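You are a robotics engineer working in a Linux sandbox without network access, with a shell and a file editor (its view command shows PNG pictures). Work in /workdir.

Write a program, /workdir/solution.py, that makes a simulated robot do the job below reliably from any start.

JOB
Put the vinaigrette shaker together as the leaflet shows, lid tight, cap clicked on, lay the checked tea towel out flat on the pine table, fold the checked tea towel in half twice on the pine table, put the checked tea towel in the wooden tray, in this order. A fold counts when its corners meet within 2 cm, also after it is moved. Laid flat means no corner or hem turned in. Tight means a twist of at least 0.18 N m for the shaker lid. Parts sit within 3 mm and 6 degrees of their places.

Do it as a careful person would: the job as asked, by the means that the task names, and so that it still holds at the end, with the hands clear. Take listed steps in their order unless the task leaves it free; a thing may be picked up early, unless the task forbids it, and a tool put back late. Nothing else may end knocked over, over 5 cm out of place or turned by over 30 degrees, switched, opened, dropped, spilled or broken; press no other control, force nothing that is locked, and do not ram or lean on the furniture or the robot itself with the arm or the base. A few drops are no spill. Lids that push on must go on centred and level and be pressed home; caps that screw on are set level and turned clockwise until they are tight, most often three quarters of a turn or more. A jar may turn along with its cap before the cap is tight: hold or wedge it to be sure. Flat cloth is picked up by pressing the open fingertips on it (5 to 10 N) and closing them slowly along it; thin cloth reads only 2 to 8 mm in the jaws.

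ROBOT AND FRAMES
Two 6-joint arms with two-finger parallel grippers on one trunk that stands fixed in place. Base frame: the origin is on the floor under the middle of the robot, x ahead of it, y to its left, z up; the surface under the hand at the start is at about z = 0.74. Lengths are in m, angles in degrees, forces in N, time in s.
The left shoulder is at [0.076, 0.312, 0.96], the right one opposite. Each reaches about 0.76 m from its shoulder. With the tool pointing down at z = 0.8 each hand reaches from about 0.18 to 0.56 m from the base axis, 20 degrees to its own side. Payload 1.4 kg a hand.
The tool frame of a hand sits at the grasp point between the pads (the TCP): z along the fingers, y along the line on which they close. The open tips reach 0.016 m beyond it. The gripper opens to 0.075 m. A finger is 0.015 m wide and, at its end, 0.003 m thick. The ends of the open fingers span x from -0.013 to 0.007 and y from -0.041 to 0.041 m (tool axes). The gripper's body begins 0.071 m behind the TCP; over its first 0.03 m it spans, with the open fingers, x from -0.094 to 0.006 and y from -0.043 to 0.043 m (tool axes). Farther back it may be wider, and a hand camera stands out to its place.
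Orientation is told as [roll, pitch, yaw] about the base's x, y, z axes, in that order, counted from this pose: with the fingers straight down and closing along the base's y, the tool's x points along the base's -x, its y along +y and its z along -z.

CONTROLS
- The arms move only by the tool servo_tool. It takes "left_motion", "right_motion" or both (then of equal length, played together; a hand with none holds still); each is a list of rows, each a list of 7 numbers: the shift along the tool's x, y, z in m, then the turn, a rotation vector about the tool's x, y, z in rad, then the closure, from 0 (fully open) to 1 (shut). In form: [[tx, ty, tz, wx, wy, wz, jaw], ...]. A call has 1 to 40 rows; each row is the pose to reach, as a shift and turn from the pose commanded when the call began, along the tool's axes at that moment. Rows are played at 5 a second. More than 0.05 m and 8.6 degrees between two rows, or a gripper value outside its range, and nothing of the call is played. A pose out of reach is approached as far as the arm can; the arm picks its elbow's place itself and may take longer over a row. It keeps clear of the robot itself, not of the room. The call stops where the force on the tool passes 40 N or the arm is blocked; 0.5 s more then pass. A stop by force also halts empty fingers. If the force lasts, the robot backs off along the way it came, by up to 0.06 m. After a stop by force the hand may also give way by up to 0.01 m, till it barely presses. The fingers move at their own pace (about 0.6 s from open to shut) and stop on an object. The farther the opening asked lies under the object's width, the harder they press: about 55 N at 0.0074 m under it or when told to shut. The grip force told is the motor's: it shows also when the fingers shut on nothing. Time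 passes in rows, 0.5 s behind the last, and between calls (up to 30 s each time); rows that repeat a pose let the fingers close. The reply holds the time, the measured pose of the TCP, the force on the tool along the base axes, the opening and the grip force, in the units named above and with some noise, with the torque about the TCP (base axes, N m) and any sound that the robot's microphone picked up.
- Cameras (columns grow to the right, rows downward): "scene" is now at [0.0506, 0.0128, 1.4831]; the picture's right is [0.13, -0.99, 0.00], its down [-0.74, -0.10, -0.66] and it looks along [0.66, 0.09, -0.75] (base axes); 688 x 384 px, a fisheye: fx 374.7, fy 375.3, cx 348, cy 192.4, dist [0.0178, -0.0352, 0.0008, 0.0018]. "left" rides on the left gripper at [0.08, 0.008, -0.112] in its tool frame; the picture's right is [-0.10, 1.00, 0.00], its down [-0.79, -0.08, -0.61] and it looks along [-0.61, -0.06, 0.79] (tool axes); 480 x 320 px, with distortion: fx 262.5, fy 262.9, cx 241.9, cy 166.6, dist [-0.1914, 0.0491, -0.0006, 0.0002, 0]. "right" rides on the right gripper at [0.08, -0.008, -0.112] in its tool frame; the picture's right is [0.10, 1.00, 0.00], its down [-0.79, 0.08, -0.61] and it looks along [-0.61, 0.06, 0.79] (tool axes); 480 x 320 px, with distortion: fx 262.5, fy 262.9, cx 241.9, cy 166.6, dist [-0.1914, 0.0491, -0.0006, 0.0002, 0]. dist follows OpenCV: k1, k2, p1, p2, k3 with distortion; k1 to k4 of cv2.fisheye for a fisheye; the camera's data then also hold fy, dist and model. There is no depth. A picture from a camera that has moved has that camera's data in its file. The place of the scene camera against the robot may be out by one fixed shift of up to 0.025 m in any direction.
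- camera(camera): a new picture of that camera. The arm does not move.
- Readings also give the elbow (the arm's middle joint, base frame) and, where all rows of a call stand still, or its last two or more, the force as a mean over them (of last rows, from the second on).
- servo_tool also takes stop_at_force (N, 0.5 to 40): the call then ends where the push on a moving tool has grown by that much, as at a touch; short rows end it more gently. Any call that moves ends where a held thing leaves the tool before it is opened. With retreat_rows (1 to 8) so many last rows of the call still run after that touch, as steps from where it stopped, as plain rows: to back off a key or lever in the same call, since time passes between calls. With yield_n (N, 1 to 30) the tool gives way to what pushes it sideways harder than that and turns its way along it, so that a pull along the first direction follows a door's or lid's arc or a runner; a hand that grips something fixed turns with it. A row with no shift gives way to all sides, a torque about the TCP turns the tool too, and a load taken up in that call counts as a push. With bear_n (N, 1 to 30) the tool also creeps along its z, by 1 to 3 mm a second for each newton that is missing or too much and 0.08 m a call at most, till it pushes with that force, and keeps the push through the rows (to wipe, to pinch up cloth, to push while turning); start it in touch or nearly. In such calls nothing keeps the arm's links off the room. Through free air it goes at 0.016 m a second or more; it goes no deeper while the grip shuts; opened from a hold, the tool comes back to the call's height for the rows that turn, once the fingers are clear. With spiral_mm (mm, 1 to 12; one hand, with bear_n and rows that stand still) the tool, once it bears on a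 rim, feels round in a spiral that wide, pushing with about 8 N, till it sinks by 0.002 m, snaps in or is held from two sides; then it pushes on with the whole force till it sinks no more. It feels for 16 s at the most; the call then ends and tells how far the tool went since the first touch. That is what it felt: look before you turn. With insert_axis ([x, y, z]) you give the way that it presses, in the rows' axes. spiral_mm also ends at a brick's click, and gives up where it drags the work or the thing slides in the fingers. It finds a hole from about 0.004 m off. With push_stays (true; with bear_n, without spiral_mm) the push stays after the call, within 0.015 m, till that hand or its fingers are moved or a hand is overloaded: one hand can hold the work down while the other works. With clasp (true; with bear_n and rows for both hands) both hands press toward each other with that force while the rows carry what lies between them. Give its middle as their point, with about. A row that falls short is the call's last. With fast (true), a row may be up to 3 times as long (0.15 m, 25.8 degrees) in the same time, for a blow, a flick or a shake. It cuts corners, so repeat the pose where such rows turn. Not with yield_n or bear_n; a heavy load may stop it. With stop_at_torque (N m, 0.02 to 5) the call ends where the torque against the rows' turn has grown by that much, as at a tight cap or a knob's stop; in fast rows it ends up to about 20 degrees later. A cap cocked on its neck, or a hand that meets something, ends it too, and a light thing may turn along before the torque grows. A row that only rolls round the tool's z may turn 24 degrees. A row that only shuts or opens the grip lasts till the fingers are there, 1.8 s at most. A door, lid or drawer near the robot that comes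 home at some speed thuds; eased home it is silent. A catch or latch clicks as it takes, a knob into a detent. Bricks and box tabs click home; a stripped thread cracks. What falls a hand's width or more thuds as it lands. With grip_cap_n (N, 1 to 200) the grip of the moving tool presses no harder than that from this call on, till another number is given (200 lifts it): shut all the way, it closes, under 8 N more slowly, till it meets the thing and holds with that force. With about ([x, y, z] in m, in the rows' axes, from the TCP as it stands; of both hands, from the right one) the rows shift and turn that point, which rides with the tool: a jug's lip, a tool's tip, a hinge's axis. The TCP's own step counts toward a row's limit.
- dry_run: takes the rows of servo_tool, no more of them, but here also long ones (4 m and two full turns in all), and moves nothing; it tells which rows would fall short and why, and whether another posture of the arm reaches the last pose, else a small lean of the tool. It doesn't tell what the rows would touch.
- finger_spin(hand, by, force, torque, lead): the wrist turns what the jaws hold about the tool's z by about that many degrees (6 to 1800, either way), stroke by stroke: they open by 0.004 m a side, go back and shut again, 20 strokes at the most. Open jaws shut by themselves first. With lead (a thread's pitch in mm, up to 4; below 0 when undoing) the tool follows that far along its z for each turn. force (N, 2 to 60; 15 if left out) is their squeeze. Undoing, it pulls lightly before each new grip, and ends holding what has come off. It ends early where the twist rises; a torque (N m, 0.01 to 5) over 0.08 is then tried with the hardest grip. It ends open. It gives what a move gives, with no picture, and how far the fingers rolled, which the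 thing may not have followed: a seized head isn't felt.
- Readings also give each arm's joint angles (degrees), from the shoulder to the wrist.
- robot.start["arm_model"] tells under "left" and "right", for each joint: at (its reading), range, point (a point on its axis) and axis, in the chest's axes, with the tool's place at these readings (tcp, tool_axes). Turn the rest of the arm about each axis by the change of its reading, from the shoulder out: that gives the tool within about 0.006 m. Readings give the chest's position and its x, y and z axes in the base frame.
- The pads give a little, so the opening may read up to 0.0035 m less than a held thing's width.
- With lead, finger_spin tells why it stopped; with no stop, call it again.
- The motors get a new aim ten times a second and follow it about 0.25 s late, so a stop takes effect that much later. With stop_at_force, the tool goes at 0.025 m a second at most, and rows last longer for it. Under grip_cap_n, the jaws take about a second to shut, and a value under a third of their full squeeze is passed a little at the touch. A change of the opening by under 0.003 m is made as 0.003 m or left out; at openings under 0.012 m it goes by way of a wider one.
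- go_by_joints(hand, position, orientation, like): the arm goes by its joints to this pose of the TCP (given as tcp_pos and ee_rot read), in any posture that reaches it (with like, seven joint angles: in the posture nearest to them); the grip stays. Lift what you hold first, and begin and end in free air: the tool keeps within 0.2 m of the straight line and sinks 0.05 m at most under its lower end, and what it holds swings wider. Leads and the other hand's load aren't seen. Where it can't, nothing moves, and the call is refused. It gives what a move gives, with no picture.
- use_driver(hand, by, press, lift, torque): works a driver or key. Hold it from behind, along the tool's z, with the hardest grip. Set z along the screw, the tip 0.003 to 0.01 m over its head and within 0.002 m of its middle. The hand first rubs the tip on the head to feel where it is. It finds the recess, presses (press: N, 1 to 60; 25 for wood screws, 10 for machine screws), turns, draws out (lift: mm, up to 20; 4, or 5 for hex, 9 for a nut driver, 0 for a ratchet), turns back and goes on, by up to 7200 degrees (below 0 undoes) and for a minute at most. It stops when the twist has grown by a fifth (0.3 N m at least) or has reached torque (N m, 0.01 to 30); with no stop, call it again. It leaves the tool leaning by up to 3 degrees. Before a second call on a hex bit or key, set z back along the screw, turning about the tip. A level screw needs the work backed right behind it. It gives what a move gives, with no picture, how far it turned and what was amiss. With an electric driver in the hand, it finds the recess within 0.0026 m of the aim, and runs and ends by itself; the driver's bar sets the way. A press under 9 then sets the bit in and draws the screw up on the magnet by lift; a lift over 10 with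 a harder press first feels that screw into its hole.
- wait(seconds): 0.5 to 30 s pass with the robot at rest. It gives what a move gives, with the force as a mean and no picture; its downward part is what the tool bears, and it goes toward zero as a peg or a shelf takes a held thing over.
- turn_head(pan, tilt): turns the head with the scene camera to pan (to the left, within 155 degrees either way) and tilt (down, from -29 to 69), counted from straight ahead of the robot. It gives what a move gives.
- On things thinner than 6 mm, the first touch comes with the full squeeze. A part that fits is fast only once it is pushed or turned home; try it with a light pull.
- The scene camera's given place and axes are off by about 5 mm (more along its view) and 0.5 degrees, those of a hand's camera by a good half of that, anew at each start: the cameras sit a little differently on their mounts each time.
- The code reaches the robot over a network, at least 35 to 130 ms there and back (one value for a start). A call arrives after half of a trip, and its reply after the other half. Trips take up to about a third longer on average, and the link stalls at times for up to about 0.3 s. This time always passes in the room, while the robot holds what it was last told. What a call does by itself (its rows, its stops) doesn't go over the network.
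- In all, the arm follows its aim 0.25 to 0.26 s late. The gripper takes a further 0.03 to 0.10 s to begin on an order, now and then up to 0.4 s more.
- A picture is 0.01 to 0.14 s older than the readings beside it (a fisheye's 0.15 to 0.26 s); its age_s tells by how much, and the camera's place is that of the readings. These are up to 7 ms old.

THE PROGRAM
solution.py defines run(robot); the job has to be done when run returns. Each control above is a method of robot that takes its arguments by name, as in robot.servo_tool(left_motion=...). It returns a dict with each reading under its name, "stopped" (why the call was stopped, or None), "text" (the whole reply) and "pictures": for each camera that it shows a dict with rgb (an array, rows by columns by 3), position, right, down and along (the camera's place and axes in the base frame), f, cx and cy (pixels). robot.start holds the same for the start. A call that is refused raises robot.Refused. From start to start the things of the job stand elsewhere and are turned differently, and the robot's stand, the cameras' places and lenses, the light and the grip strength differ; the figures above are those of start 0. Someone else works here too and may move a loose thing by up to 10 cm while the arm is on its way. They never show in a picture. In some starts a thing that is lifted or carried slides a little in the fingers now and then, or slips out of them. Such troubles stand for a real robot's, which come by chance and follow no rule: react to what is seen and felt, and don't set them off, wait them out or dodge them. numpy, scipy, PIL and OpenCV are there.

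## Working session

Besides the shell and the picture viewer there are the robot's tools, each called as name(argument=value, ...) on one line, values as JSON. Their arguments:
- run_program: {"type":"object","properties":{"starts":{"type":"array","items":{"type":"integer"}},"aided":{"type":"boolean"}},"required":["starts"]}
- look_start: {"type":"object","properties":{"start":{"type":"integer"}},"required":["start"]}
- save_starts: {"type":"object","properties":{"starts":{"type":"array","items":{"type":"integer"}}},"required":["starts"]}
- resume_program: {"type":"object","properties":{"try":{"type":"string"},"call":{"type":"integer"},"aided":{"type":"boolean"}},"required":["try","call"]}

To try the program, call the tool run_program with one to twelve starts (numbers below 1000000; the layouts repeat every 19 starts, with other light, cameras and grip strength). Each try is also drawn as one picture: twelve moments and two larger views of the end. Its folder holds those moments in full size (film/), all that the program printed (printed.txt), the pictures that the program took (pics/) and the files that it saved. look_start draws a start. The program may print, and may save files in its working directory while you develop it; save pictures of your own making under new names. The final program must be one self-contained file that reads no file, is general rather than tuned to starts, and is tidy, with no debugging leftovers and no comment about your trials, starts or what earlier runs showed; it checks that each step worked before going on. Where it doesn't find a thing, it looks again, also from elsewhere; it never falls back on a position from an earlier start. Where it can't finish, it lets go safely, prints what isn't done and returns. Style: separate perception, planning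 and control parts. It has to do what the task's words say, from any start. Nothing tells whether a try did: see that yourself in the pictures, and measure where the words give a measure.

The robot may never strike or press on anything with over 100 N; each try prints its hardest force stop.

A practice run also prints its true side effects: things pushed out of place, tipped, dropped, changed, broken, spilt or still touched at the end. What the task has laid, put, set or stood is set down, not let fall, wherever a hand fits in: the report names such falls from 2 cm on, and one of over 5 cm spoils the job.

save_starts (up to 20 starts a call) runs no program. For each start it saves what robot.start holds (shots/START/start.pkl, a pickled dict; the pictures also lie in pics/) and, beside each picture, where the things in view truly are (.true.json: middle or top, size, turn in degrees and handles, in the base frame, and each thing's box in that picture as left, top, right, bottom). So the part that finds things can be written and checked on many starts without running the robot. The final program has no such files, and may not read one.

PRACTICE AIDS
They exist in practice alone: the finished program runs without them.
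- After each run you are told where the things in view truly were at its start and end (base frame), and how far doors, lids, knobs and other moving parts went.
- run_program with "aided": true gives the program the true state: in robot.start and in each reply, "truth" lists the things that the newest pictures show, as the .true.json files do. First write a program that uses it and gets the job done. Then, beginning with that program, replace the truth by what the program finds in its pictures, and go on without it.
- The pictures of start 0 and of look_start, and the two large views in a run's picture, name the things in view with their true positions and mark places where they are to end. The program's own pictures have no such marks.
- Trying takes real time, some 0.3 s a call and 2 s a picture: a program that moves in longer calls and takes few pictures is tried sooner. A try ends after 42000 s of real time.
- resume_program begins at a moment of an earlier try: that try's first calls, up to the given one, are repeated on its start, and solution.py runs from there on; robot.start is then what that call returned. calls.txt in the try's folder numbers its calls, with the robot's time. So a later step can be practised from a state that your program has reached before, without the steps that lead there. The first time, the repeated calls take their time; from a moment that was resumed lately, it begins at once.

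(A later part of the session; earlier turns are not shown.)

View /workdir/view/a.png

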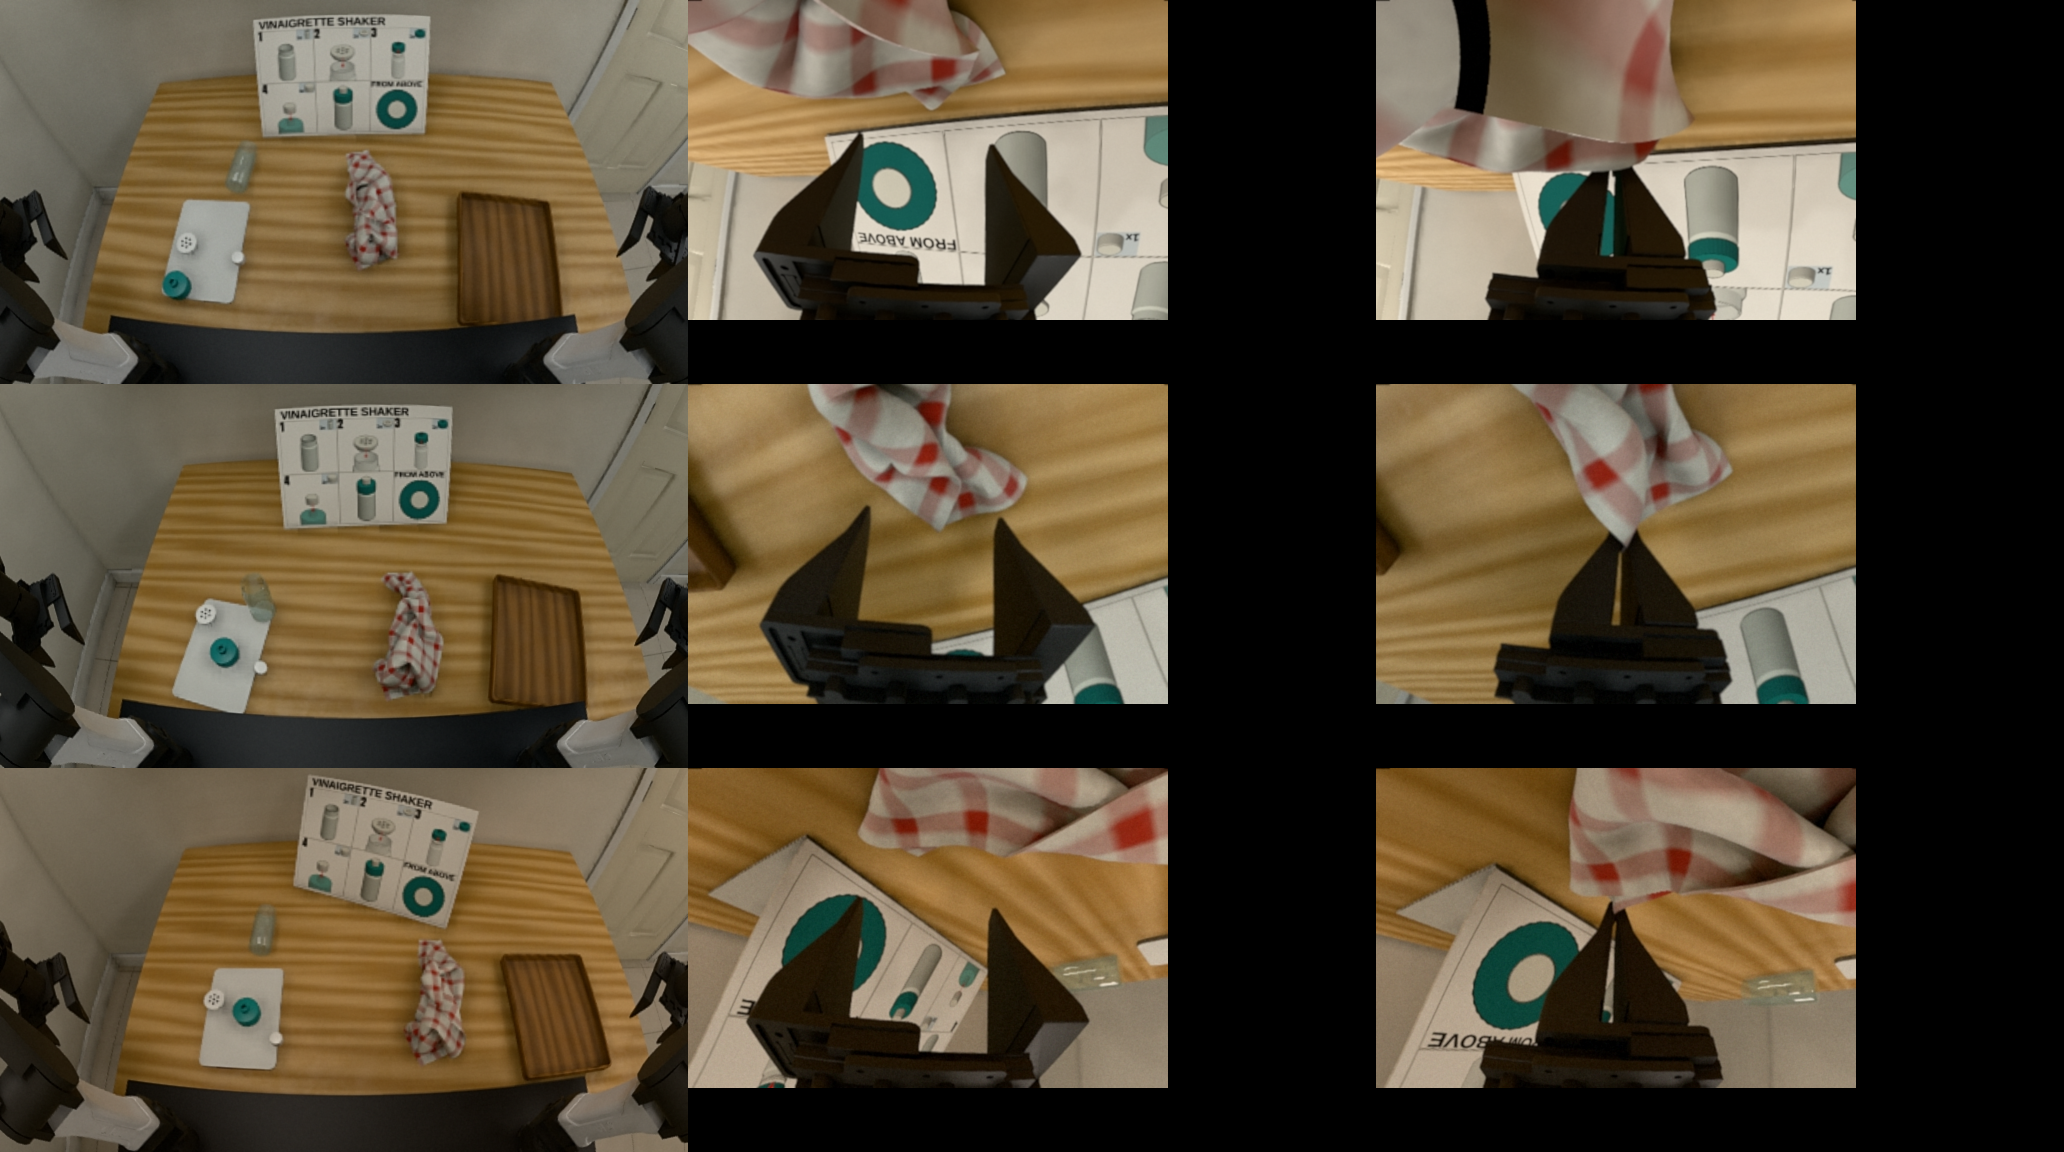

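```bash
cd /workdir/dev && ls /workdir/runs | tr '\n' ' '; grep -l "open 0.9\|open 1" /workdir/runs/*/trace.txt; cat x11.py | head -40; cat mont.py; cat ortho.py | head -30
```

```text
002_start0 003_start0 004_start0 005_start17 005_start3 006_start3 007_start4 008_start4 009_start4 010_start4 011_start4 012_start4 013_start17 013_start22 013_start23 013_start3 013_start36 013_start4 014_start19 014_start20 014_start21 014_start22 014_start23 014_start24 014_start25 014_start26 014_start27 014_start28 015_start21 015_start36 016_start21 017_start22 018_start22 019_start22 020_start29 020_start30 020_start31 020_start32 020_start33 020_start34 020_start35 020_start36 020_start37 021_start20 022_start38 022_start40 022_start44 022_start48 023_start38 023_start48 024_start38 024_start40 024_start48 025_start38 025_start40 025_start44 025_start48 026_start38 027_start40 027_start43 027_start44 027_start45 027_start48 027_start54 028_start19 028_start21 028_start23 028_start26 def body(robot):
    rig,(layout,parts,_)=restore(robot,BLOB); job=object.__new__(ShakerJob); job.rig,job.arm,job.layout,job.parts,job.held=rig,rig.left,layout,parts,None
    L=rig.left
    shaker=job.base(SHAKER); seat=standing(CAP,shaker.at(CAP_SEAT)); pose=job.bring(seat,shaker)
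    def rel():
        job.shot(); return (vec(TRUTH['spout cap']['centre'])-TRUTH['shaker lid']['centre'])*1000, TRUTH['spout cap']['tilt'], TRUTH['shaker lid']['tilt']
    rig.straight({L:pose.raised(0.02)},pace=0.012); rig.settle({L:pose.raised(0.02)},within=0.0006)
    r=rel()[0]; trace('rel',r); fix=-at_height(r,0)/1000+at_height(L.pose.p-pose.p,0); pose=pose.shifted(fix)
    checkpoint('over',rig,(layout,job.parts,job.held,pose))
    for d in ((0,0),(0.0015,0),(0,0.003),(-0.0025,0),(0,-0.004),(0,0)):
        P=pose.shifted(vec(d,0)); rig.straight({L:P.raised(0.018)},pace=0.012); rig.settle({L:P.raised(0.018)},within=0.0006); trace(d,'above',rel())
        for h in (0.012,0.008,0.004,0):
            rig.straight({L:P.raised(h)},pace=0.004,free=False); trace(h,(L.pose.p-P.p)*1000,L.force,rel())
            if L.force[2]>7: break
    for f in (6,10,14,18,22,26,30):
        rig.follow({L:[P]},push=-UP*f,least=3); trace(f,(L.pose.p-P.p)*1000,L.force,rel())
    job.let_go(CAP); trace(rel()); job.inspect(seat)
import sys, numpy as np
from PIL import Image, ImageDraw
def mont(files,out,cols=2,scale=1.0,rot=False,crop=None):
    ims=[]
    for f in files:
        im=Image.open(f).convert('RGB') if isinstance(f,str) else Image.fromarray(f)
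        if crop: im=im.crop(crop)
        if rot and isinstance(f,str) and 'scene' not in f: im=im.rotate(180)
        im=im.resize((int(im.width*scale),int(im.height*scale)),Image.LANCZOS)
        if isinstance(f,str): ImageDraw.Draw(im).text((3,3),f.split('/')[-1][:-4],fill=(255,255,0))
        ims.append(im)
    w=max(i.width for i in ims); h=max(i.height for i in ims); rows=-(-len(ims)//cols)
    M=Image.new('RGB',(w*min(cols,len(ims)),h*rows))
    for k,i in enumerate(ims): M.paste(i,(k%cols*w,k//cols*h))
    M.save(out)
if __name__=='__main__':
    import argparse
    a=argparse.ArgumentParser(); a.add_argument('f',nargs='+'); a.add_argument('-o',default='view/a.png'); a.add_argument('-c',type=int,default=2); a.add_argument('-s',type=float,default=1); a.add_argument('-r',action='store_true'); a.add_argument('--crop',type=int,nargs=4)
    a=a.parse_args(); mont(a.f,a.o,a.c,a.s,a.r,a.crop)
import sys; sys.path.insert(0,'dev')
from cam import *; import mont
def view(f,x0=0.14,x1=0.66,y0=-0.42,y1=0.22,res=0.001,z=0.742):
    im=np.ascontiguousarray(load(f).ortho(x0,x1,y0,y1,res,z))
    for x in np.arange(0.2,x1,0.1): cv2.putText(im,f'{x:.1f}-',(0,int((x1-x)/res)+4),0,0.4,(0,0,255),1)
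    for y in np.arange(-0.6,y1,0.1): cv2.putText(im,f'|{y:.1f}',(int((y1-y)/res)-1,12),0,0.4,(0,0,255),1)
    return im
if __name__=='__main__':
    mont.mont([view(f) for f in sys.argv[1:]],'view/a.png',3)
```

```bash
cd /workdir/runs && for r in 006_start3 007_start4 008_start4 009_start4 010_start4 011_start4 012_start4; do echo $r $(ls $r/pics/*.png | wc -l); tail -3 $r/printed.txt | cut -c1-200; done; cd ../dev; python3 mont.py ../runs/012_start4/film.png -o ../view/a.png -c 1 -s 0.8
```

```text
006_start3 3
gbj [ 8.  -6.9 -7.4] 83.4
55 l [0.27  0.02  0.956] e [  1   4 -12] [1.8 0.7 0.2] F [0.1, 0.1, -1.8] o 0.0303 
real 55
007_start4 11
towel [[0.338, 0.057, 0.742], [0.35, 0.223, 0.909], [0.419, 0.235, 0.937], [0.565, -0.004, 0.741]] 0.18 1.076
[0.401 0.228 1.074] [ 0.403 -0.33   1.073]
real 82
008_start4 10
towel [[0.37, -0.123, 0.803], [0.402, 0.19, 0.932], [0.381, 0.083, 0.817], [0.432, -0.262, 1.062]] 0.17 1.072
[0.401 0.174 1.072] [ 0.406 -0.276  1.07 ]
real 186
009_start4 8
20 r [ 0.2 -0.5  1. ] e [  18  213 -197] [ 3.1 10.1 44.5] F [-0.2, -0.2, 0.2] o 0.0331 
towel [[0.468, -0.256, 0.759], [0.537, -0.145, 0.743], [0.419, -0.254, 0.741], [0.185, -0.246, 0.741]] 0.31 0.789
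real 173
010_start4 12
35 r [ 0.2 -0.5  1. ] e [-11   4  -2] [ 0.1  2.1 -2.3] F [0.4, 0.8, -0.6] o 0.0749 
towel [[0.463, -0.317, 0.743], [0.527, 0.125, 0.742], [0.291, 0.094, 0.741], [0.263, -0.259, 0.791]] 0.65 0.791
real 231
011_start4 3
-45 -0.18 0.20B 0.20B 0.19B 0.12B   -  
-45 -0.08 0.20B 0.20B 0.19B   -     -  
every row is in reach
012_start4 13
29 pinch left [0.513 0.113] lean 0 [-3.  1.  2.] [0.8, -0.8, 8.9] 0.0 0.0
towel [[0.458, -0.317, 0.765], [0.511, 0.146, 0.743], [0.291, 0.094, 0.741], [0.263, -0.259, 0.791]] 0.65 0.791
real 148
```

View /workdir/view/a.png

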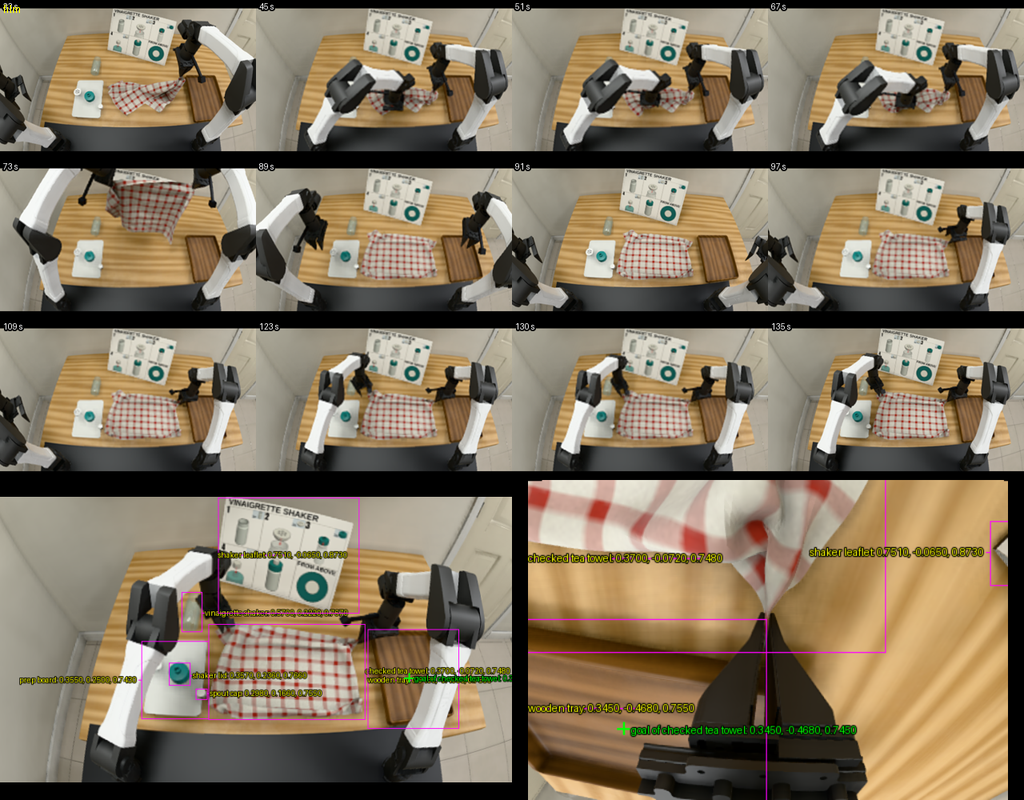

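```bash
cd /workdir && ls runs/012_start4/pics runs/010_start4/pics | grep png | tr '\n' ' '; cat > dev/a.py <<'E'
import sys; sys.path.insert(0,'dev')
from cam import *; import mont, glob
fs=sorted(glob.glob('runs/012_start4/pics/*.png'))
sc=[f for f in fs if 'scene' in f]; h=[f for f in fs if 'scene' not in f]
ims=[np.ascontiguousarray(load(sc[1]).ortho(0.15,0.6,-0.36,0.2,0.0008,0.742))]
ims+=[np.ascontiguousarray(load(f).ortho(0.15,0.6,-0.36,0.2,0.0008,0.742)) for f in h[-5:]]
mont.mont(ims,'view/a.png',3,0.9)
E
python3 dev/a.py
```

```text
019_scene.png 020_scene.png 027_left.png 032_left.png 034_left.png 035_scene.png 042_left.png 046_left.png 048_left.png 054_scene.png 057_scene.png 063_scene.png 064_scene.png 065_scene.png 072_right.png 074_right.png 077_right.png 080_right.png 082_right.png 089_left.png 091_left.png 094_left.png 096_left.png 098_left.png 099_scene.png 
```

View /workdir/view/a.png

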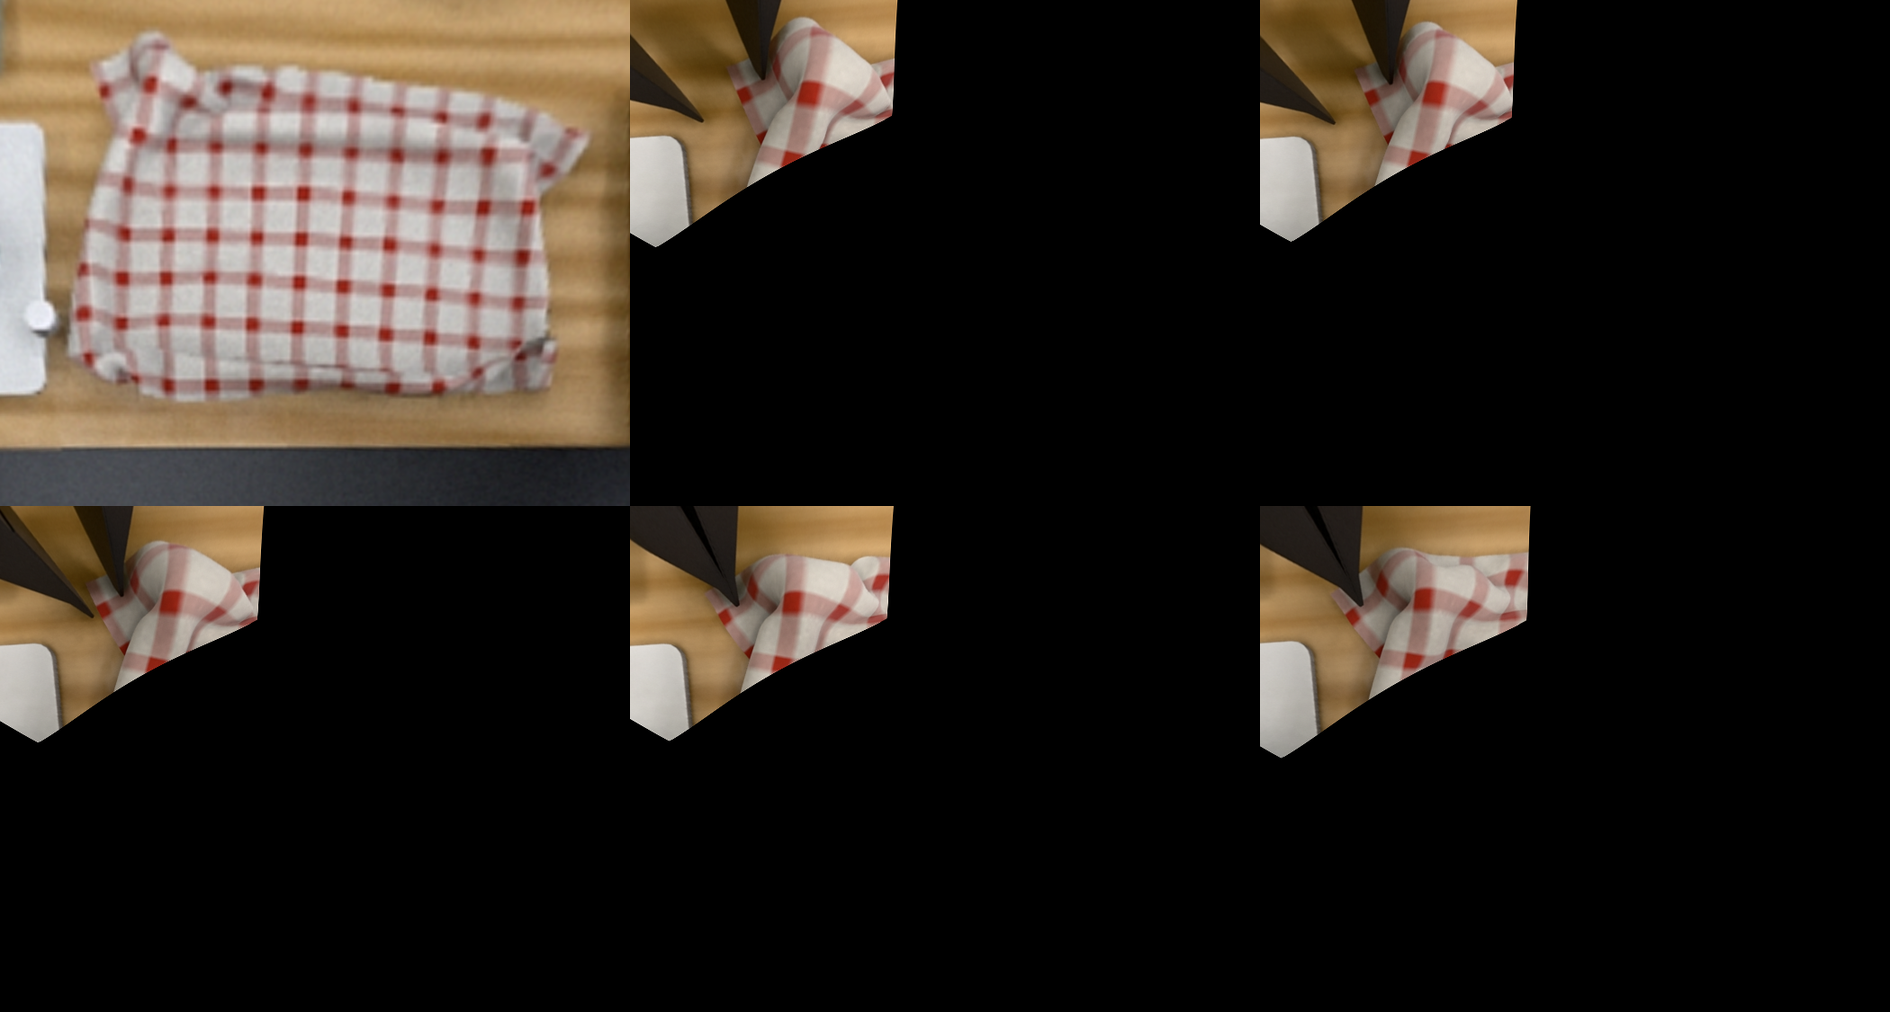

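```bash
cd /workdir/dev && cat > a.py <<'E'
from env import *
import glob
for r in ['027_start40','027_start43','027_start45','027_start48','027_start54','028_start19','028_start21','028_start23','028_start26']:
    L=load_log(r); st=unplain(pickle.loads(L['states']['cal'][1])); lay=st[2][0]
    pts=WORKTOP.points(0)[lay.leaflet]
    print(r,lay.board.centre,lay.board.yaw,lay.tray.centre,round(lay.tray.yaw),'leaflet xmin',pts[:,0].min().round(3),'y',pts[:,1].min().round(2),pts[:,1].max().round(2))
E
python3 a.py; sed -n 1,140p src/52_shaker.py
```

```text
027_start40 [0.357 0.3  ] -2.9361186988318724 [ 0.319 -0.365] -7 leaflet xmin 0.672 y -0.24 0.23
027_start43 [0.359 0.296] -4.464841996550709 [ 0.336 -0.441] -8 leaflet xmin 0.664 y -0.18 0.28
027_start45 [0.309 0.281] -10.573636235531705 [ 0.325 -0.418] -11 leaflet xmin 0.648 y -0.27 0.2
027_start48 [0.353 0.249] 0.025316557025408366 [ 0.346 -0.494] 5 leaflet xmin 0.632 y -0.38 0.1
027_start54 [0.354 0.149] -1.4020943071728051 [ 0.326 -0.544] 10 leaflet xmin 0.6 y -0.4 0.09
028_start19 [0.355 0.248] -2.2994806119116906 [ 0.341 -0.464] -1 leaflet xmin 0.616 y -0.4 0.05
028_start21 [0.357 0.298] -3.0922710043145054 [ 0.317 -0.364] -7 leaflet xmin 0.672 y -0.24 0.23
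028_start23 [0.353 0.25 ] -0.20711340303928033 [ 0.342 -0.467] 1 leaflet xmin 0.6 y -0.31 0.17
028_start26 [0.309 0.279] -10.455811174931412 [ 0.323 -0.421] -12 leaflet xmin 0.648 y -0.27 0.2


def holds(arm, kind):
    return 1.6 * kind.radius - 0.003 < arm.opening < 2 * kind.radius + 0.004


class PartHandler:
    """Finds, carries and sets down the shaker's parts with the left hand."""

    def __init__(self, rig, layout, views):
        self.rig, self.arm, self.layout = rig, rig.left, layout
        self.parts = find_parts((BOTTLE, STRAINER, LID, CAP), views, layout)
        self.held = None

    def room(self, *without):
        return Room(self.layout, [part for kind, part in self.parts.items() if kind not in without])

    def shot(self):
        return Cues(self.rig.look(self.arm), self.layout)

    def shots_of(self, part):
        shots = []
        for pose in close_viewpoints(self.arm, part, self.room()):
            self.rig.travel(self.arm, pose, hold=3, gap=WIDEST)
            shots.append(self.shot())
        return shots

    def search(self, kind):
        """Looks for a part all over the table, then from other places."""
        views = []
        for wide in (False, True):
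            for pose in search_viewpoints(self.arm, self.layout.board, wide):
                self.rig.travel(self.arm, pose, hold=3)
                views.append(self.rig.look(self.arm))
            park(self.rig, self.arm)
            views.append(self.rig.look())
            others = [part for part in self.parts.values() if part.pose.p[2] < TABLE + 0.05]
            found = find_parts([kind], views, self.layout, others)
            if found:
                return found[kind]
        raise Trouble(f"the {kind.name} is not to be found")

    def locate(self, kind):
        """Measures a loose part from close by, and searches for it if it is not where it was."""
        for _ in range(3):
            part = self.parts.pop(kind, None) or self.search(kind)
            part, support = fit_either_way(part, self.shots_of(part), self.layout.board)
            trace("located", kind.name, support, part.middle, part.tilt, verdict(part))  #DBG
            if support > kind.doubt:
                self.parts[kind] = part
                return part
        raise Trouble(f"the {kind.name} cannot be made out")

    def grasp(self, kind, pose):
        """Takes hold of a part with the tool at this pose, after a last look at it."""
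        rig, arm, part = self.rig, self.arm, self.parts[kind]
        if pose is None:
            raise Trouble(f"there is no way to take the {kind.name}")
        rig.travel(arm, pose.raised(0.04), hold=3, gap=gap_for(kind))
        spread = vec(4, 4, 4 if part.tilt > 60 else 2 if kind is SHAKER else 0.5, 1, 1)
        seen, support = fit_part(part, [self.shot()], spread, (8, 5, 3, 2))
        shift = at_height(seen.middle - part.middle, 0)
        trace("last look", support, (seen.middle - part.middle) * 1000)  #DBG
        if support < 0.7 * kind.doubt or norm(shift) > 0.01:
            raise Trouble(f"the {kind.name} is no longer where it was")
        pose = pose.shifted(shift)
        rig.straight({arm: pose.raised(0.006)}, pace=0.012)
        rig.settle({arm: pose.raised(0.006)}, within=0.0025)
        rig.straight({arm: pose}, least=3)
        grip = arm.pose.inverse().then(part.pose.shifted(shift))
        rig.grip([arm], 0, hold=7, grip_cap_n=GRASPS[kind].force)
        trace("gripped", arm.opening, (arm.pose.p - pose.p) * 1000)  #DBG
        if not holds(arm, kind):
            self.let_go(kind)
            raise Trouble(f"the {kind.name} is not in the fingers as it should be")
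        self.held = Part(kind, centred(grip, kind))
        del self.parts[kind]

    def pick(self, kind, pose):
        self.grasp(kind, pose)
        self.rig.straight({self.arm: self.arm.target.raised(0.04)}, pace=0.012)

    def in_hand(self, hand=None):
        return Part(self.held.kind, (hand or self.arm.pose).then(self.held.pose))

    def measure_held(self, shot):
        """Brings the place of the held part in the fingers up to date."""
        part = self.in_hand(shot.view.hand)
        seen, support = fit_held(part, shot)
        trace("held", support, shot.view.hand.to_local(seen.middle) * 1000, angle_between(seen.axis, part.axis), verdict(seen))  #DBG
        if support > 0.7 * part.kind.doubt:
            self.held = Part(part.kind, shot.view.hand.inverse().then(seen.pose))

    def carry(self, goal, target=None, roll=None):
        """Brings the held part over its goal, which lies on the part `target` if one is given.

        Looks at both there and returns the tool's pose that sets it down.
        """
        kind, room = self.held.kind, self.room(target.kind) if target else self.room()
        for rise in (0.06 if target else 0.03, None):
            pose = plan_placing(self.arm, self.held.pose, goal, room, roll)
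            if pose is None:
                raise Trouble(f"there is no way to set the {kind.name} down")
            if rise is None:
                return pose
            roll = self.arm.joints_for(pose)[5]
            self.rig.travel(self.arm, overhead(self.arm, pose, pose.p[2] + rise), hold=3)
            shot = self.shot()
            self.measure_held(shot)
            if target:
                shot.hide(self.in_hand(shot.view.hand))
                seen, support = fit_part(target, [shot], vec(3, 3, 0.3, 0.1, 0.1), (8, 5, 3, 2))
                shift = at_height(seen.middle - target.middle, 0)
                trace("target", support, shift * 1000, verdict(seen))  #DBG
                if support < 0.6 * target.kind.doubt or norm(shift) > 0.01:
                    raise Trouble(f"the {target.kind.name} is no longer where it was")
                goal = Part(kind, goal.pose.shifted(shift))

    def lower(self, pose, force, above=0.012):
        """Goes down through a pose till the tool bears on something. Returns its height over the pose."""
        rig, arm = self.rig, self.arm
        rig.straight({arm: pose.raised(above)}, pace=0.012)
        rig.settle({arm: pose.raised(above)})
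        for height in np.arange(above - 0.004, -0.02, -0.004):
            rig.straight({arm: pose.raised(height)}, pace=0.004, free=False)
            if arm.force[2] > force:
                break
        trace("lowered", (arm.pose.p - pose.p) * 1000, arm.force)  #DBG
        return arm.pose.p[2] - pose.p[2]

    def push(self, force):
        """Presses straight down from where the tool bears."""
        arm = self.arm
        here = arm.target.raised(arm.pose.p[2] - arm.target.p[2]) if not arm.load.any() else arm.target
        self.rig.follow({arm: [here]}, push=-UP * force, least=4)
        trace("pushed", (arm.pose.p - here.p) * 1000, arm.force)  #DBG

    def slip_on(self, pose, above):
        """Lowers the held part over a neck; where it catches on the rim, tries a little aside."""
        for ahead, aside in ((0, 0), (1, 0), (-1, 0), (0, 1), (0, -1)):
```

```bash
cd /workdir/dev && cat > a.py <<'E'
from ed import *
sub('30_planning.py','range(-39, 80, 3)','range(-39, 121, 3)')
sub('20_view.py','''    def corners(self):
        return self.centre''','''    def at(self, along, across, z=TABLE):
        """The point that lies so far from the centre, along the length and to the left of it."""
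        return vec(self.centre + (along, across) @ self.axes, z)

    def corners(self):
        return self.centre''')
sub('26_cloth.py','TOWEL_SIZE = (0.455, 0.33)','''TOWEL_SIZE = SHORT_HEM, LONG_HEM = 0.33, 0.455
DIAGONAL = math.hypot(*TOWEL_SIZE)''')
sub('26_cloth.py','''def patch(point''','''    def tip_toward(self, way, near=None, within=1.0):
        """The part of the outline that juts out farthest this way, or None."""
        points = self.contour if near is None else self.contour[norm(self.contour - near[:2]) < within]
        if not len(points):
            return None
        tip = vec(points[np.argmax(points @ way[:2])], TABLE)
        cells = self.grid.points(TABLE)[self.mask]
        return Corner(tip, unit(cells[norm(cells - tip) < 0.035].mean(0) - tip), 90)


def patch(point''')
sub('26_cloth.py','''< 60)


    def tip''','''< 60)

    def tip''')
sub('32_cloth_planning.py','''def tips_at''','''def plan_spread(layout):
    """Where the towel is to lie, with a long hem toward the robot: off the tray, and off the board if it can be."""
    options, paper = [], cKDTree(WORKTOP.points(0)[layout.leaflet][:, :2])
    for x, y, yaw in itertools.product((0.385, 0.395, 0.405), np.arange(-0.25, 0.1, 0.005), range(-12, 13, 2)):
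        spread = Slab(vec(x, y), yaw, TOWEL_SIZE)
        hem = spread.outline(0.03)[0]
        wants = (3 * (0.03 - layout.tray.distance(hem).min()), 0.025 - layout.board.distance(hem).min(),
                 2 * (0.05 - paper.query(hem)[0].min()), 2 * (0.23 - hem[:, 0].min()))
        options.append((np.square(np.maximum(wants, 0)).sum() + (yaw / 700) ** 2 + (y / 30) ** 2 + ((x - 0.39) / 2) ** 2, spread))
    return best(options)


def tips_at''')
cut('60_towel.py','    def pinch_corner','    def carry','''    def pinch_corner(self, arm, corner, find=None, inset=0.018, gap=0.05, facing=None):
        """Takes a corner between the fingers, after a look at it from close by."""
        rig = self.rig
        for rise in (0.06, None):
            pose = plan_pinch(arm, corner.tip + corner.inward * inset, astride(corner, facing), self.room, gap)
            if pose is None:
                raise Trouble(f"the {arm.name} hand cannot get at a corner of the towel")
            if rise:
                rig.travel(arm, overhead(arm, pose, pose.p[2] + rise), hold=3, gap=WIDEST, grip_cap_n=200)
                cloth = Cloth(rig.look(arm), self.layout, patch(corner.tip))
                seen = find(cloth) if find else cloth.corner_near(corner, 0.03)
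                trace("corner", arm.name, corner.tip, seen and ((seen.tip - corner.tip) * 1000, seen.angle, angle_between(seen.inward, corner.inward)), towel_truth(seen or corner))  #DBG
                corner = seen or corner
        self.pinch(arm, pose, gap)

    def pinch(self, arm, pose, gap, force=6):
        rig = self.rig
        rig.straight({arm: pose.raised(0.014)}, pace=0.015, gap=gap)
        rig.settle({arm: pose.raised(0.014)}, within=0.0025)
        rig.straight({arm: pose.raised(-0.001)}, pace=0.005, free=False, hold=0)
        for _ in range(3):
            rig.follow({arm: [arm.target]}, push=-UP * force, least=2)
            trace("pressed", (arm.pose.p - pose.p) * 1000, arm.force, rotvec_of(arm.pose.R @ pose.R.T))  #DBG
            if arm.force[2] > 4:
                break
            force += 3
        rig.grip([arm], 0, rows=8, hold=3)
        rig.straight({arm: pose.raised(0.025)}, pace=0.012)
        trace("pinched", arm.opening, yaw_of(arm.pose), towel_held(arm))  #DBG

''')
sub('60_towel.py','bearing(arm.target.R[:, 1]) - 90)','yaw_of(arm.target))')
sub('32_cloth_planning.py','def plan_pinch','''def yaw_of(pose):
    """The yaw that a tool would have if it were swung to point down."""
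    return bearing(-(rotation_between(pose.R[:, 2], -UP) @ pose.R[:, 0]))


def plan_pinch''')
open('dbg.py','a').write('''def towel_held(arm):
    RIG[0].look(arm); t = TRUTH.get('checked tea towel')
    if not t: return ''
    d = np.array(t['own_corners']) - arm.pose.to_base(TIPS); k = norm(d).argmin()
    return f'holds c{k} at {(d[k] * 1000).round(0)}'
RIG = [None]
''')
sub('/workdir/dev/dbg.py',"rig.left, rig.right = rig.arms\n","rig.left, rig.right = rig.arms; RIG[0] = rig\n")
sub('40_control.py','''        self.sounds = []
''','''        self.sounds = []
        RIG[0] = self  #DBG
''')
E
python3 a.py; cat > x13.py <<'E'
def body(robot):
    rig=Rig(robot); layout,views=calibrate(rig); parts=find_parts((BOTTLE,STRAINER,LID,CAP),views,layout)
    job=ClothHandler(rig,layout,parts.values()); L,R=rig.arms; st=(layout,parts); S=plan_spread(layout); trace(S)
    checkpoint('cal',rig,st)
    far=heading(0); tip=job.survey().tip_toward(far); tip.inward=-far
    job.pinch_corner(R,tip,find=lambda c:None,inset=0.025,facing=True); checkpoint('tip',rig,st)
    p=R.target.p; yh=min(S.centre[1]+0.16,0.06); x=0.40
    job.carry({R:[(vec(p[0]-0.04,p[1],0.9),0),(vec(0.42,yh-0.04,1.1),20),(vec(x,yh,1.35),30)]},hold=8); rig.look(); trace('hung',towel_truth(),R.opening)
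    job.carry({R:[(vec(x,yh-0.10,1.29),0),(vec(x,yh-0.28,1.16),-40),(vec(x,yh-0.47,1.0),-70)]},hold=3)
    cloth=job.survey(); trace('trailed',towel_truth(),R.opening); checkpoint('fan',rig,st)
    way=heading(90); tip=cloth.tip_toward(way); trace(tip,towel_truth(tip))
    job.pinch_corner(L,tip,find=lambda c:c.tip_toward(way,tip.tip,0.05)); checkpoint('two',rig,st)
    a=L.target.p; yl=yaw_of(L.target); yl=-90 if abs(wrap(yl+90))<90 else 60
    w=0.22; xh=0.12
    job.carry({L:[(vec(a[0],a[1],0.9),yl),(S.at(0.05,w,1.1),yl),(S.at(xh,w,1.1),yl)],R:[(R.target.p,-70),(S.at(0.05,-w,1.1),-80),(S.at(xh,-w,1.1),-80)]})
    for w in np.arange(0.23,0.295,0.008):
        job.carry({L:[(S.at(xh,w,1.1),yl)],R:[(S.at(xh,-w,1.1),-80)]},free=False); trace(2*w,norm(L.pose.to_base(TIPS)-R.pose.to_base(TIPS)),L.force,R.force)
        if R.force[1]-L.force[1]>5: break
    rig.look(); trace('diag',towel_truth(),L.opening,R.opening); w-=0.008; checkpoint('diag',rig,st)
    way=[(xh,1.05),(0.0,0.94),(-0.15,0.84)]
    job.carry({L:[(S.at(u,w,z),yl) for u,z in way],R:[(S.at(u,-w,z),-80) for u,z in way]})
    job.carry({R:[(S.at(-0.15,-w+0.01,0.79),-80)]}); job.release(R); job.withdraw(R)
    cloth=job.survey(); trace('flaps',towel_truth(),level=0); checkpoint('flaps',rig,st)
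    hold=L.pose.to_base(TIPS); guess=Corner(S.at(-0.15+0.23,w-0.35),heading(180),90)
    for c in cloth.corners: trace(c.tip,round(c.angle),round(bearing(c.inward)),norm(c.tip-hold),norm(c.tip-guess.tip),towel_truth(c))
    c=cloth.corner_near(guess,0.12)
    job.pinch_corner(R,c,facing=True); checkpoint('adj',rig,st)
    b=R.target.p
    job.carry({L:[(S.at(-0.12,w-0.03,0.86),yl),(S.at(-0.08,0.1,0.92),yl)],R:[(vec(b[0],b[1],0.95),0),(S.at(-0.03,-0.06,1.28),0)]},hold=4); rig.look(); trace('upright',towel_truth())
    w=0.19; yl=-90 if yl<0 else 45
    job.carry({L:[(S.at(-0.08,w,1.12),yl)],R:[(S.at(-0.08,-w,1.12),-45)]})
    for w in np.arange(0.2,0.24,0.005):
        job.carry({L:[(S.at(-0.08,w,1.12),yl)],R:[(S.at(-0.08,-w,1.12),-45)]},free=False); trace(2*w,norm(L.pose.to_base(TIPS)-R.pose.to_base(TIPS)),L.force,R.force)
        if R.force[1]-L.force[1]>5: break
    rig.look(); trace('hem',towel_truth(),L.opening,R.opening); checkpoint('hung',rig,st); w-=0.004
    way=[(-0.2,1.11),(-0.18,1.06),(-0.02,0.93),(0.09,0.80),(0.155,0.748)]
    job.carry({L:[(S.at(u,w,z),yl) for u,z in way],R:[(S.at(u,-w,z),-45) for u,z in way]}); rig.look(); trace(towel_truth()); checkpoint('down',rig,st)
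    job.release(L,R); job.withdraw(); job.survey(); trace('laid',towel_truth(),level=0); checkpoint('laid',rig,st)
E
python3 build.py x13.py; cat > a.py <<'E'
from env import *
for r in ['027_start40','027_start43','027_start45','027_start48','027_start54','028_start19','028_start23']:
    L=load_log(r); st=unplain(pickle.loads(L['states']['cal'][1])); lay=st[2][0]; arms=st[0]; t=time.time(); S=plan_spread(lay); print(r,S,time.time()-t)
    Lh,R=arms; yh=min(S.centre[1]+0.16,0.06)
    for arm,p,y in [(R,vec(0.4,yh,1.366),30),(R,vec(0.4,yh-0.1,1.306),0),(R,S.at(-0.03,-0.06,1.296),0),(Lh,S.at(0.12,0.22,1.116),-90),(Lh,S.at(-0.2,0.22,1.126),-90),(R,S.at(-0.2,-0.22,1.126),-45),(Lh,S.at(-0.15,0.27,0.856),-90)]:
        try: P=reaching(arm,p,y); print('  ',arm.name,p,round(angle_between(P.R[:,2],-UP)),arm.joints_for(P).round(0),round(yaw_of(P)))
        except Trouble as e: print(e)
E
python3 a.py | head -44
```

```text
027_start40 Slab(centre=array([0.405, 0.005]), yaw=-4, size=(0.33, 0.455)) 0.6686007976531982
   right [0.4   0.06  1.366] 90 [45. 11. 47. 30.  2. 15.] 30
   right [ 0.4   -0.04   1.306] 69 [32.  5. 48. 55.  5. 35.] 0
   right [ 0.371 -0.053  1.296] 63 [33.  4. 45. 65.  6. 35.] 0
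   left [0.54  0.216 1.116] 33 [-16.  28.  45.  73.   4.  75.] -90
   left [0.221 0.238 1.126] 36 [-48. -38. 102.  82.  16.  46.] -90
   right [ 0.19  -0.201  1.126] 36 [  6. -43. 106.  82.  19.  56.] -45
   left [0.274 0.285 0.856] 0 [-16.  -4. 138.  45.   0.  74.] -90
027_start43 Slab(centre=array([ 0.395, -0.045]), yaw=0, size=(0.33, 0.455)) 0.6569082736968994
   right [0.4   0.06  1.366] 90 [43. 14. 44. 35.  3. 16.] 30
   right [ 0.4   -0.04   1.306] 69 [31.  8. 46. 60.  5. 34.] 0
   right [ 0.365 -0.105  1.296] 60 [26.  5. 41. 77.  5. 28.] 0
   left [0.515 0.175 1.116] 33 [-22.  25.  50.  72.   4.  66.] -90
   left [0.195 0.175 1.126] 33 [-59. -31.  96.  82.  10.  30.] -90
   right [ 0.195 -0.265  1.126] 42 [-17. -47. 110.  83.  20.  34.] -45
   left [0.245 0.225 0.856] 0 [-33.  -4. 138.  46.   1.  54.] -90
027_start45 Slab(centre=array([ 0.405, -0.035]), yaw=-4, size=(0.33, 0.455)) 0.6815307140350342
   right [0.4   0.06  1.366] 90 [44. 10. 49. 31.  2. 16.] 30
   right [ 0.4   -0.04   1.306] 69 [32.  5. 50. 56.  5. 35.] 0
   right [ 0.371 -0.093  1.296] 60 [28.  4. 43. 73.  4. 30.] 0
   left [0.54  0.176 1.116] 33 [-21.  30.  40.  74.   4.  68.] -90
   left [0.221 0.198 1.126] 33 [-53. -32.  97.  81.  11.  38.] -90
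   right [ 0.19  -0.241  1.126] 45 [-19. -51. 113.  83.  29.  35.] -45
   left [0.274 0.245 0.856] 0 [-26.  -2. 136.  44.   0.  62.] -90
027_start48 Slab(centre=array([ 0.395, -0.09 ]), yaw=0, size=(0.33, 0.455)) 0.7071259021759033
   right [0.4   0.06  1.366] 90 [46. 11. 47. 29. -0. 19.] 30
   right [ 0.4   -0.04   1.306] 69 [33.  5. 48. 55.  3. 39.] 0
   right [ 0.365 -0.15   1.296] 60 [23. -2. 47. 73.  2. 27.] 0
   left [0.515 0.13  1.116] 36 [-27.  25.  50.  68.   4.  65.] -90
   left [0.195 0.13  1.126] 30 [-63. -22.  90.  81.   6.  29.] -90
   right [ 0.195 -0.31   1.126] 42 [-35. -49. 106.  83.  19.  20.] -45
   left [0.245 0.18  0.856] 0 [-43.   1. 132.  45.  -0.  48.] -90
027_start54 Slab(centre=array([0.395, 0.03 ]), yaw=0, size=(0.33, 0.455)) 0.7303671836853027
   right [0.4   0.06  1.366] 93 [43. 13. 46. 30.  3. 21.] 30
   right [ 0.4   -0.04   1.306] 72 [31.  7. 47. 55.  6. 39.] 0
   right [ 0.365 -0.03   1.296] 66 [34.  8. 42. 65.  6. 43.] 0
   left [0.515 0.25  1.116] 30 [-13.  24.  50.  77.   4.  79.] -90
the left arm does not reach [0.2  0.25 1.13]
   right [ 0.195 -0.19   1.126] 39 [  7. -40. 106.  82.  19.  62.] -45
   left [0.245 0.3   0.856] 0 [-14. -10. 143.  48.   0.  77.] -90
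028_start19 Slab(centre=array([ 0.395, -0.085]), yaw=0, size=(0.33, 0.455)) 0.7209222316741943
   right [0.4   0.06  1.366] 90 [45. 12. 46. 31.  0. 17.] 30
   right [ 0.4   -0.04   1.306] 69 [33.  6. 47. 57.  3. 36.] 0
   right [ 0.365 -0.145  1.296] 60 [22. -1. 45. 75.  3. 25.] 0
```

```bash
cd /workdir/dev && cat > a.py <<'E'
from ed import *
sub('32_cloth_planning.py','''        wants = (3 * (0.03 - layout.tray.distance(hem).min()), 0.025 - layout.board.distance(hem).min(),
''','''        wants = (3 * (0.03 - spread.distance(tray).min()), 0.025 - spread.distance(board).min(),
''')
sub('32_cloth_planning.py','''    for x, y, yaw in''','''    tray, board = (slab.outline(0.02)[0] for slab in (layout.tray, layout.board))
    for x, y, yaw in''')
sub('32_cloth_planning.py','def plan_pinch','''def holding(arm, point, yaw):
    """A pose with the fingertips at a point, or as near to it as the arm gets. Far out, the hand leans."""
    out = arm.outward(point)
    lean = np.interp(point[0], (0.45, 0.55), (0, 20))
    for shift in sorted(np.arange(-0.05, 0.051, 0.01), key=abs):
        tips = point + heading(out) * shift
        axes = tool_axes(out + np.clip(wrap(yaw - out), -105, 105), lean, out)
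        pose = leant_into_reach(arm, Pose(tips - axes @ TIPS, axes), about=tips)
        if pose:
            return pose
    raise Trouble(f"the {arm.name} arm does not reach {np.round(point, 2)}")


def plan_pinch''')
cut('30_planning.py','def leant_into_reach','        if arm.margin(leant)','''def leant_into_reach(arm, pose, margin=5, about=None):
    """The pose, leant about its TCP or another point no more than it takes for the arm to reach it; or None."""
    side = np.cross(heading(arm.outward(pose.p)), UP)
    for lean in sorted(range(-39, 121, 3), key=abs):
        leant = pose.turned(rotation(side * lean), pose.p if about is None else about)
''')
cut('60_towel.py','                    between = last','                last = (point','''                    routes[arm].append(holding(arm, last[0] + (point - last[0]) * share, last[1] + wrap(yaw - last[1]) * share))
''')
E
python3 a.py; python3 - <<'E'
s=open('/workdir/dev/x13.py').read()
s=s[:s.index("    job.pinch_corner(L,tip")]+'''    job.pinch_corner(L,tip,find=lambda c:c.tip_toward(way,tip.tip,0.05),facing=False); checkpoint('two',rig,st)
    a=L.target.p; yl=-90
    w=0.22; xh=-0.11
    job.carry({L:[(vec(a[0],a[1],0.9),yl),(S.at(-0.05,w,1.08),yl),(S.at(xh,w,1.08),yl)],R:[(R.target.p,-70),(S.at(-0.05,-w,1.08),-80),(S.at(xh,-w,1.08),-80)]})
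    for w in np.arange(0.23,0.295,0.008):
        job.carry({L:[(S.at(xh,w,1.08),yl)],R:[(S.at(xh,-w,1.08),-80)]},free=False); trace(2*w,norm(L.pose.to_base(TIPS)-R.pose.to_base(TIPS)),L.force,R.force)
        if R.force[1]-L.force[1]>5: break
    rig.look(); trace('diag',towel_truth(),L.opening,R.opening); w-=0.008; checkpoint('diag',rig,st)
    way=[(-0.15,1.04),(-0.03,0.94),(0.13,0.83)]
    job.carry({L:[(S.at(u,w,z),yl) for u,z in way],R:[(S.at(u,-w,z),-80) for u,z in way]})
    job.carry({R:[(S.at(0.13,-w+0.01,0.79),-80)]}); job.release(R); job.withdraw(R)
    cloth=job.survey(); trace('flaps',towel_truth(),level=0); checkpoint('flaps',rig,st)
    hold=L.pose.to_base(TIPS); guess=Corner(S.at(0.13-0.23,w-0.35),heading(0),90)
    for c in cloth.corners: trace(c.tip,round(c.angle),round(bearing(c.inward)),norm(c.tip-hold),norm(c.tip-guess.tip),towel_truth(c))
    c=cloth.corner_near(guess,0.12)
    job.pinch_corner(R,c,facing=False); checkpoint('adj',rig,st)
    b=R.target.p
    job.carry({L:[(S.at(0.1,w-0.03,0.86),yl),(S.at(0.05,0.1,0.92),yl)],R:[(vec(b[0]+0.02,b[1],0.95),20),(S.at(0.03,-0.06,1.28),45)]},hold=4); rig.look(); trace('upright',towel_truth())
    w=0.19; yl=-45; xh=0.08
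    job.carry({L:[(S.at(xh,w,1.12),yl)],R:[(S.at(xh,-w,1.12),45)]})
    for w in np.arange(0.2,0.24,0.005):
        job.carry({L:[(S.at(xh,w,1.12),yl)],R:[(S.at(xh,-w,1.12),45)]},free=False); trace(2*w,norm(L.pose.to_base(TIPS)-R.pose.to_base(TIPS)),L.force,R.force)
        if R.force[1]-L.force[1]>5: break
    rig.look(); trace('hem',towel_truth(),L.opening,R.opening); checkpoint('hung',rig,st); w-=0.004
    job.carry({L:[(S.at(0.185,w,1.11),yl)],R:[(S.at(0.185,-w,1.11),45)]},hold=4)
    way=[(0.17,1.06),(0.01,0.93),(-0.10,0.80),(-0.165,0.748)]
    job.carry({L:[(S.at(u,w,z),yl) for u,z in way],R:[(S.at(u,-w,z),45) for u,z in way]}); rig.look(); trace(towel_truth()); checkpoint('down',rig,st)
    job.release(L,R); job.withdraw(); job.survey(); trace('laid',towel_truth(),level=0); checkpoint('laid',rig,st)
'''
open('/workdir/dev/x13.py','w').write(s)
E
python3 build.py x13.py; cat > a.py <<'E'
from env import *
for r in ['027_start40','027_start54']:
    L=load_log(r); st=unplain(pickle.loads(L['states']['cal'][1])); lay=st[2][0]; arms=st[0]; t=time.time(); S=plan_spread(lay); print(r,S,time.time()-t)
    Lh,R=arms; yh=min(S.centre[1]+0.16,0.06)
    for arm,p,y in [(R,vec(0.4,yh,1.35),30),(R,S.at(0.03,-0.06,1.28),45),(Lh,S.at(-0.15,0.27,1.04),-90),(R,S.at(-0.15,-0.27,1.04),-80),(Lh,S.at(0.185,0.22,1.11),-45),(R,S.at(0.185,-0.22,1.11),45),(Lh,S.at(-0.165,0.22,0.748),-45),(R,S.at(-0.165,-0.22,0.748),45)]:
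        try: t=time.time(); P=holding(arm,p,y); print('  ',arm.name,p,P.to_base(TIPS)-p,round(angle_between(P.R[:,2],-UP)),arm.joints_for(P).round(0),round(yaw_of(P)),round(time.time()-t,3))
        except Trouble as e: print(e)
E
python3 a.py | head -44
```

```text
027_start40 Slab(centre=array([0.405, 0.005]), yaw=-4, size=(0.33, 0.455)) 0.500342607498169
   right [0.4  0.06 1.35] [0. 0. 0.] 84 [45. 11. 43. 39.  2. 15.] 30 0.002
   right [ 0.431 -0.057  1.28 ] [0. 0. 0.] 66 [ 35.   7.  46.  58.  -1. -12.] 45 0.002
   left [0.274 0.285 1.04 ] [0. 0. 0.] 12 [-18. -21. 105.  83.   3.  72.] -90 0.001
   right [ 0.237 -0.254  1.04 ] [0. 0. 0.] 15 [ -4. -33. 114.  82.   6.  76.] -80 0.001
   left [0.605 0.212 1.11 ] [-0.  0.  0.] 50 [-13.  29.  49.  51.   3.  33.] -45 0.001
   right [ 0.574 -0.227  1.11 ] [0. 0. 0.] 41 [ 11.  29.  44.  64.  -1. -35.] 45 0.001
   left [0.256 0.236 0.748] [0. 0. 0.] 0 [-23.  18. 141.  20.   0.  21.] -45 0.0
   right [ 0.225 -0.203  0.748] [0. 0. 0.] 0 [ 34.  16. 146.  15.   2. -12.] 45 0.0
027_start54 Slab(centre=array([ 0.385, -0.15 ]), yaw=0, size=(0.33, 0.455)) 0.5394480228424072
   right [0.4  0.01 1.35] [ 0. -0.  0.] 84 [39.  8. 45. 45.  3. 16.] 30 0.002
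   right [ 0.415 -0.21   1.28 ] [0. 0. 0.] 60 [ 19.   5.  40.  77.  -5. -24.] 45 0.001
   left [0.235 0.12  1.04 ] [0. 0. 0.] 12 [-52.  -7.  93.  82.   2.  39.] -90 0.001
   right [ 0.235 -0.42   1.04 ] [0. 0. 0.] 15 [-42. -16. 101.  82.   1.  43.] -80 0.001
   left [0.57 0.07 1.11] [0. 0. 0.] 53 [-26.  30.  48.  49.   2.  20.] -45 0.001
   right [ 0.57 -0.37  1.11] [0. 0. 0.] 44 [ -3.  28.  48.  63.  -4. -45.] 45 0.001
   left [0.22  0.07  0.748] [0. 0. 0.] 0 [-54.  30. 120.  31.   0.  -8.] -45 0.0
   right [ 0.22  -0.37   0.748] [0. 0. 0.] 0 [-11.  12. 151.  20.  -0. -52.] 45 0.0
```

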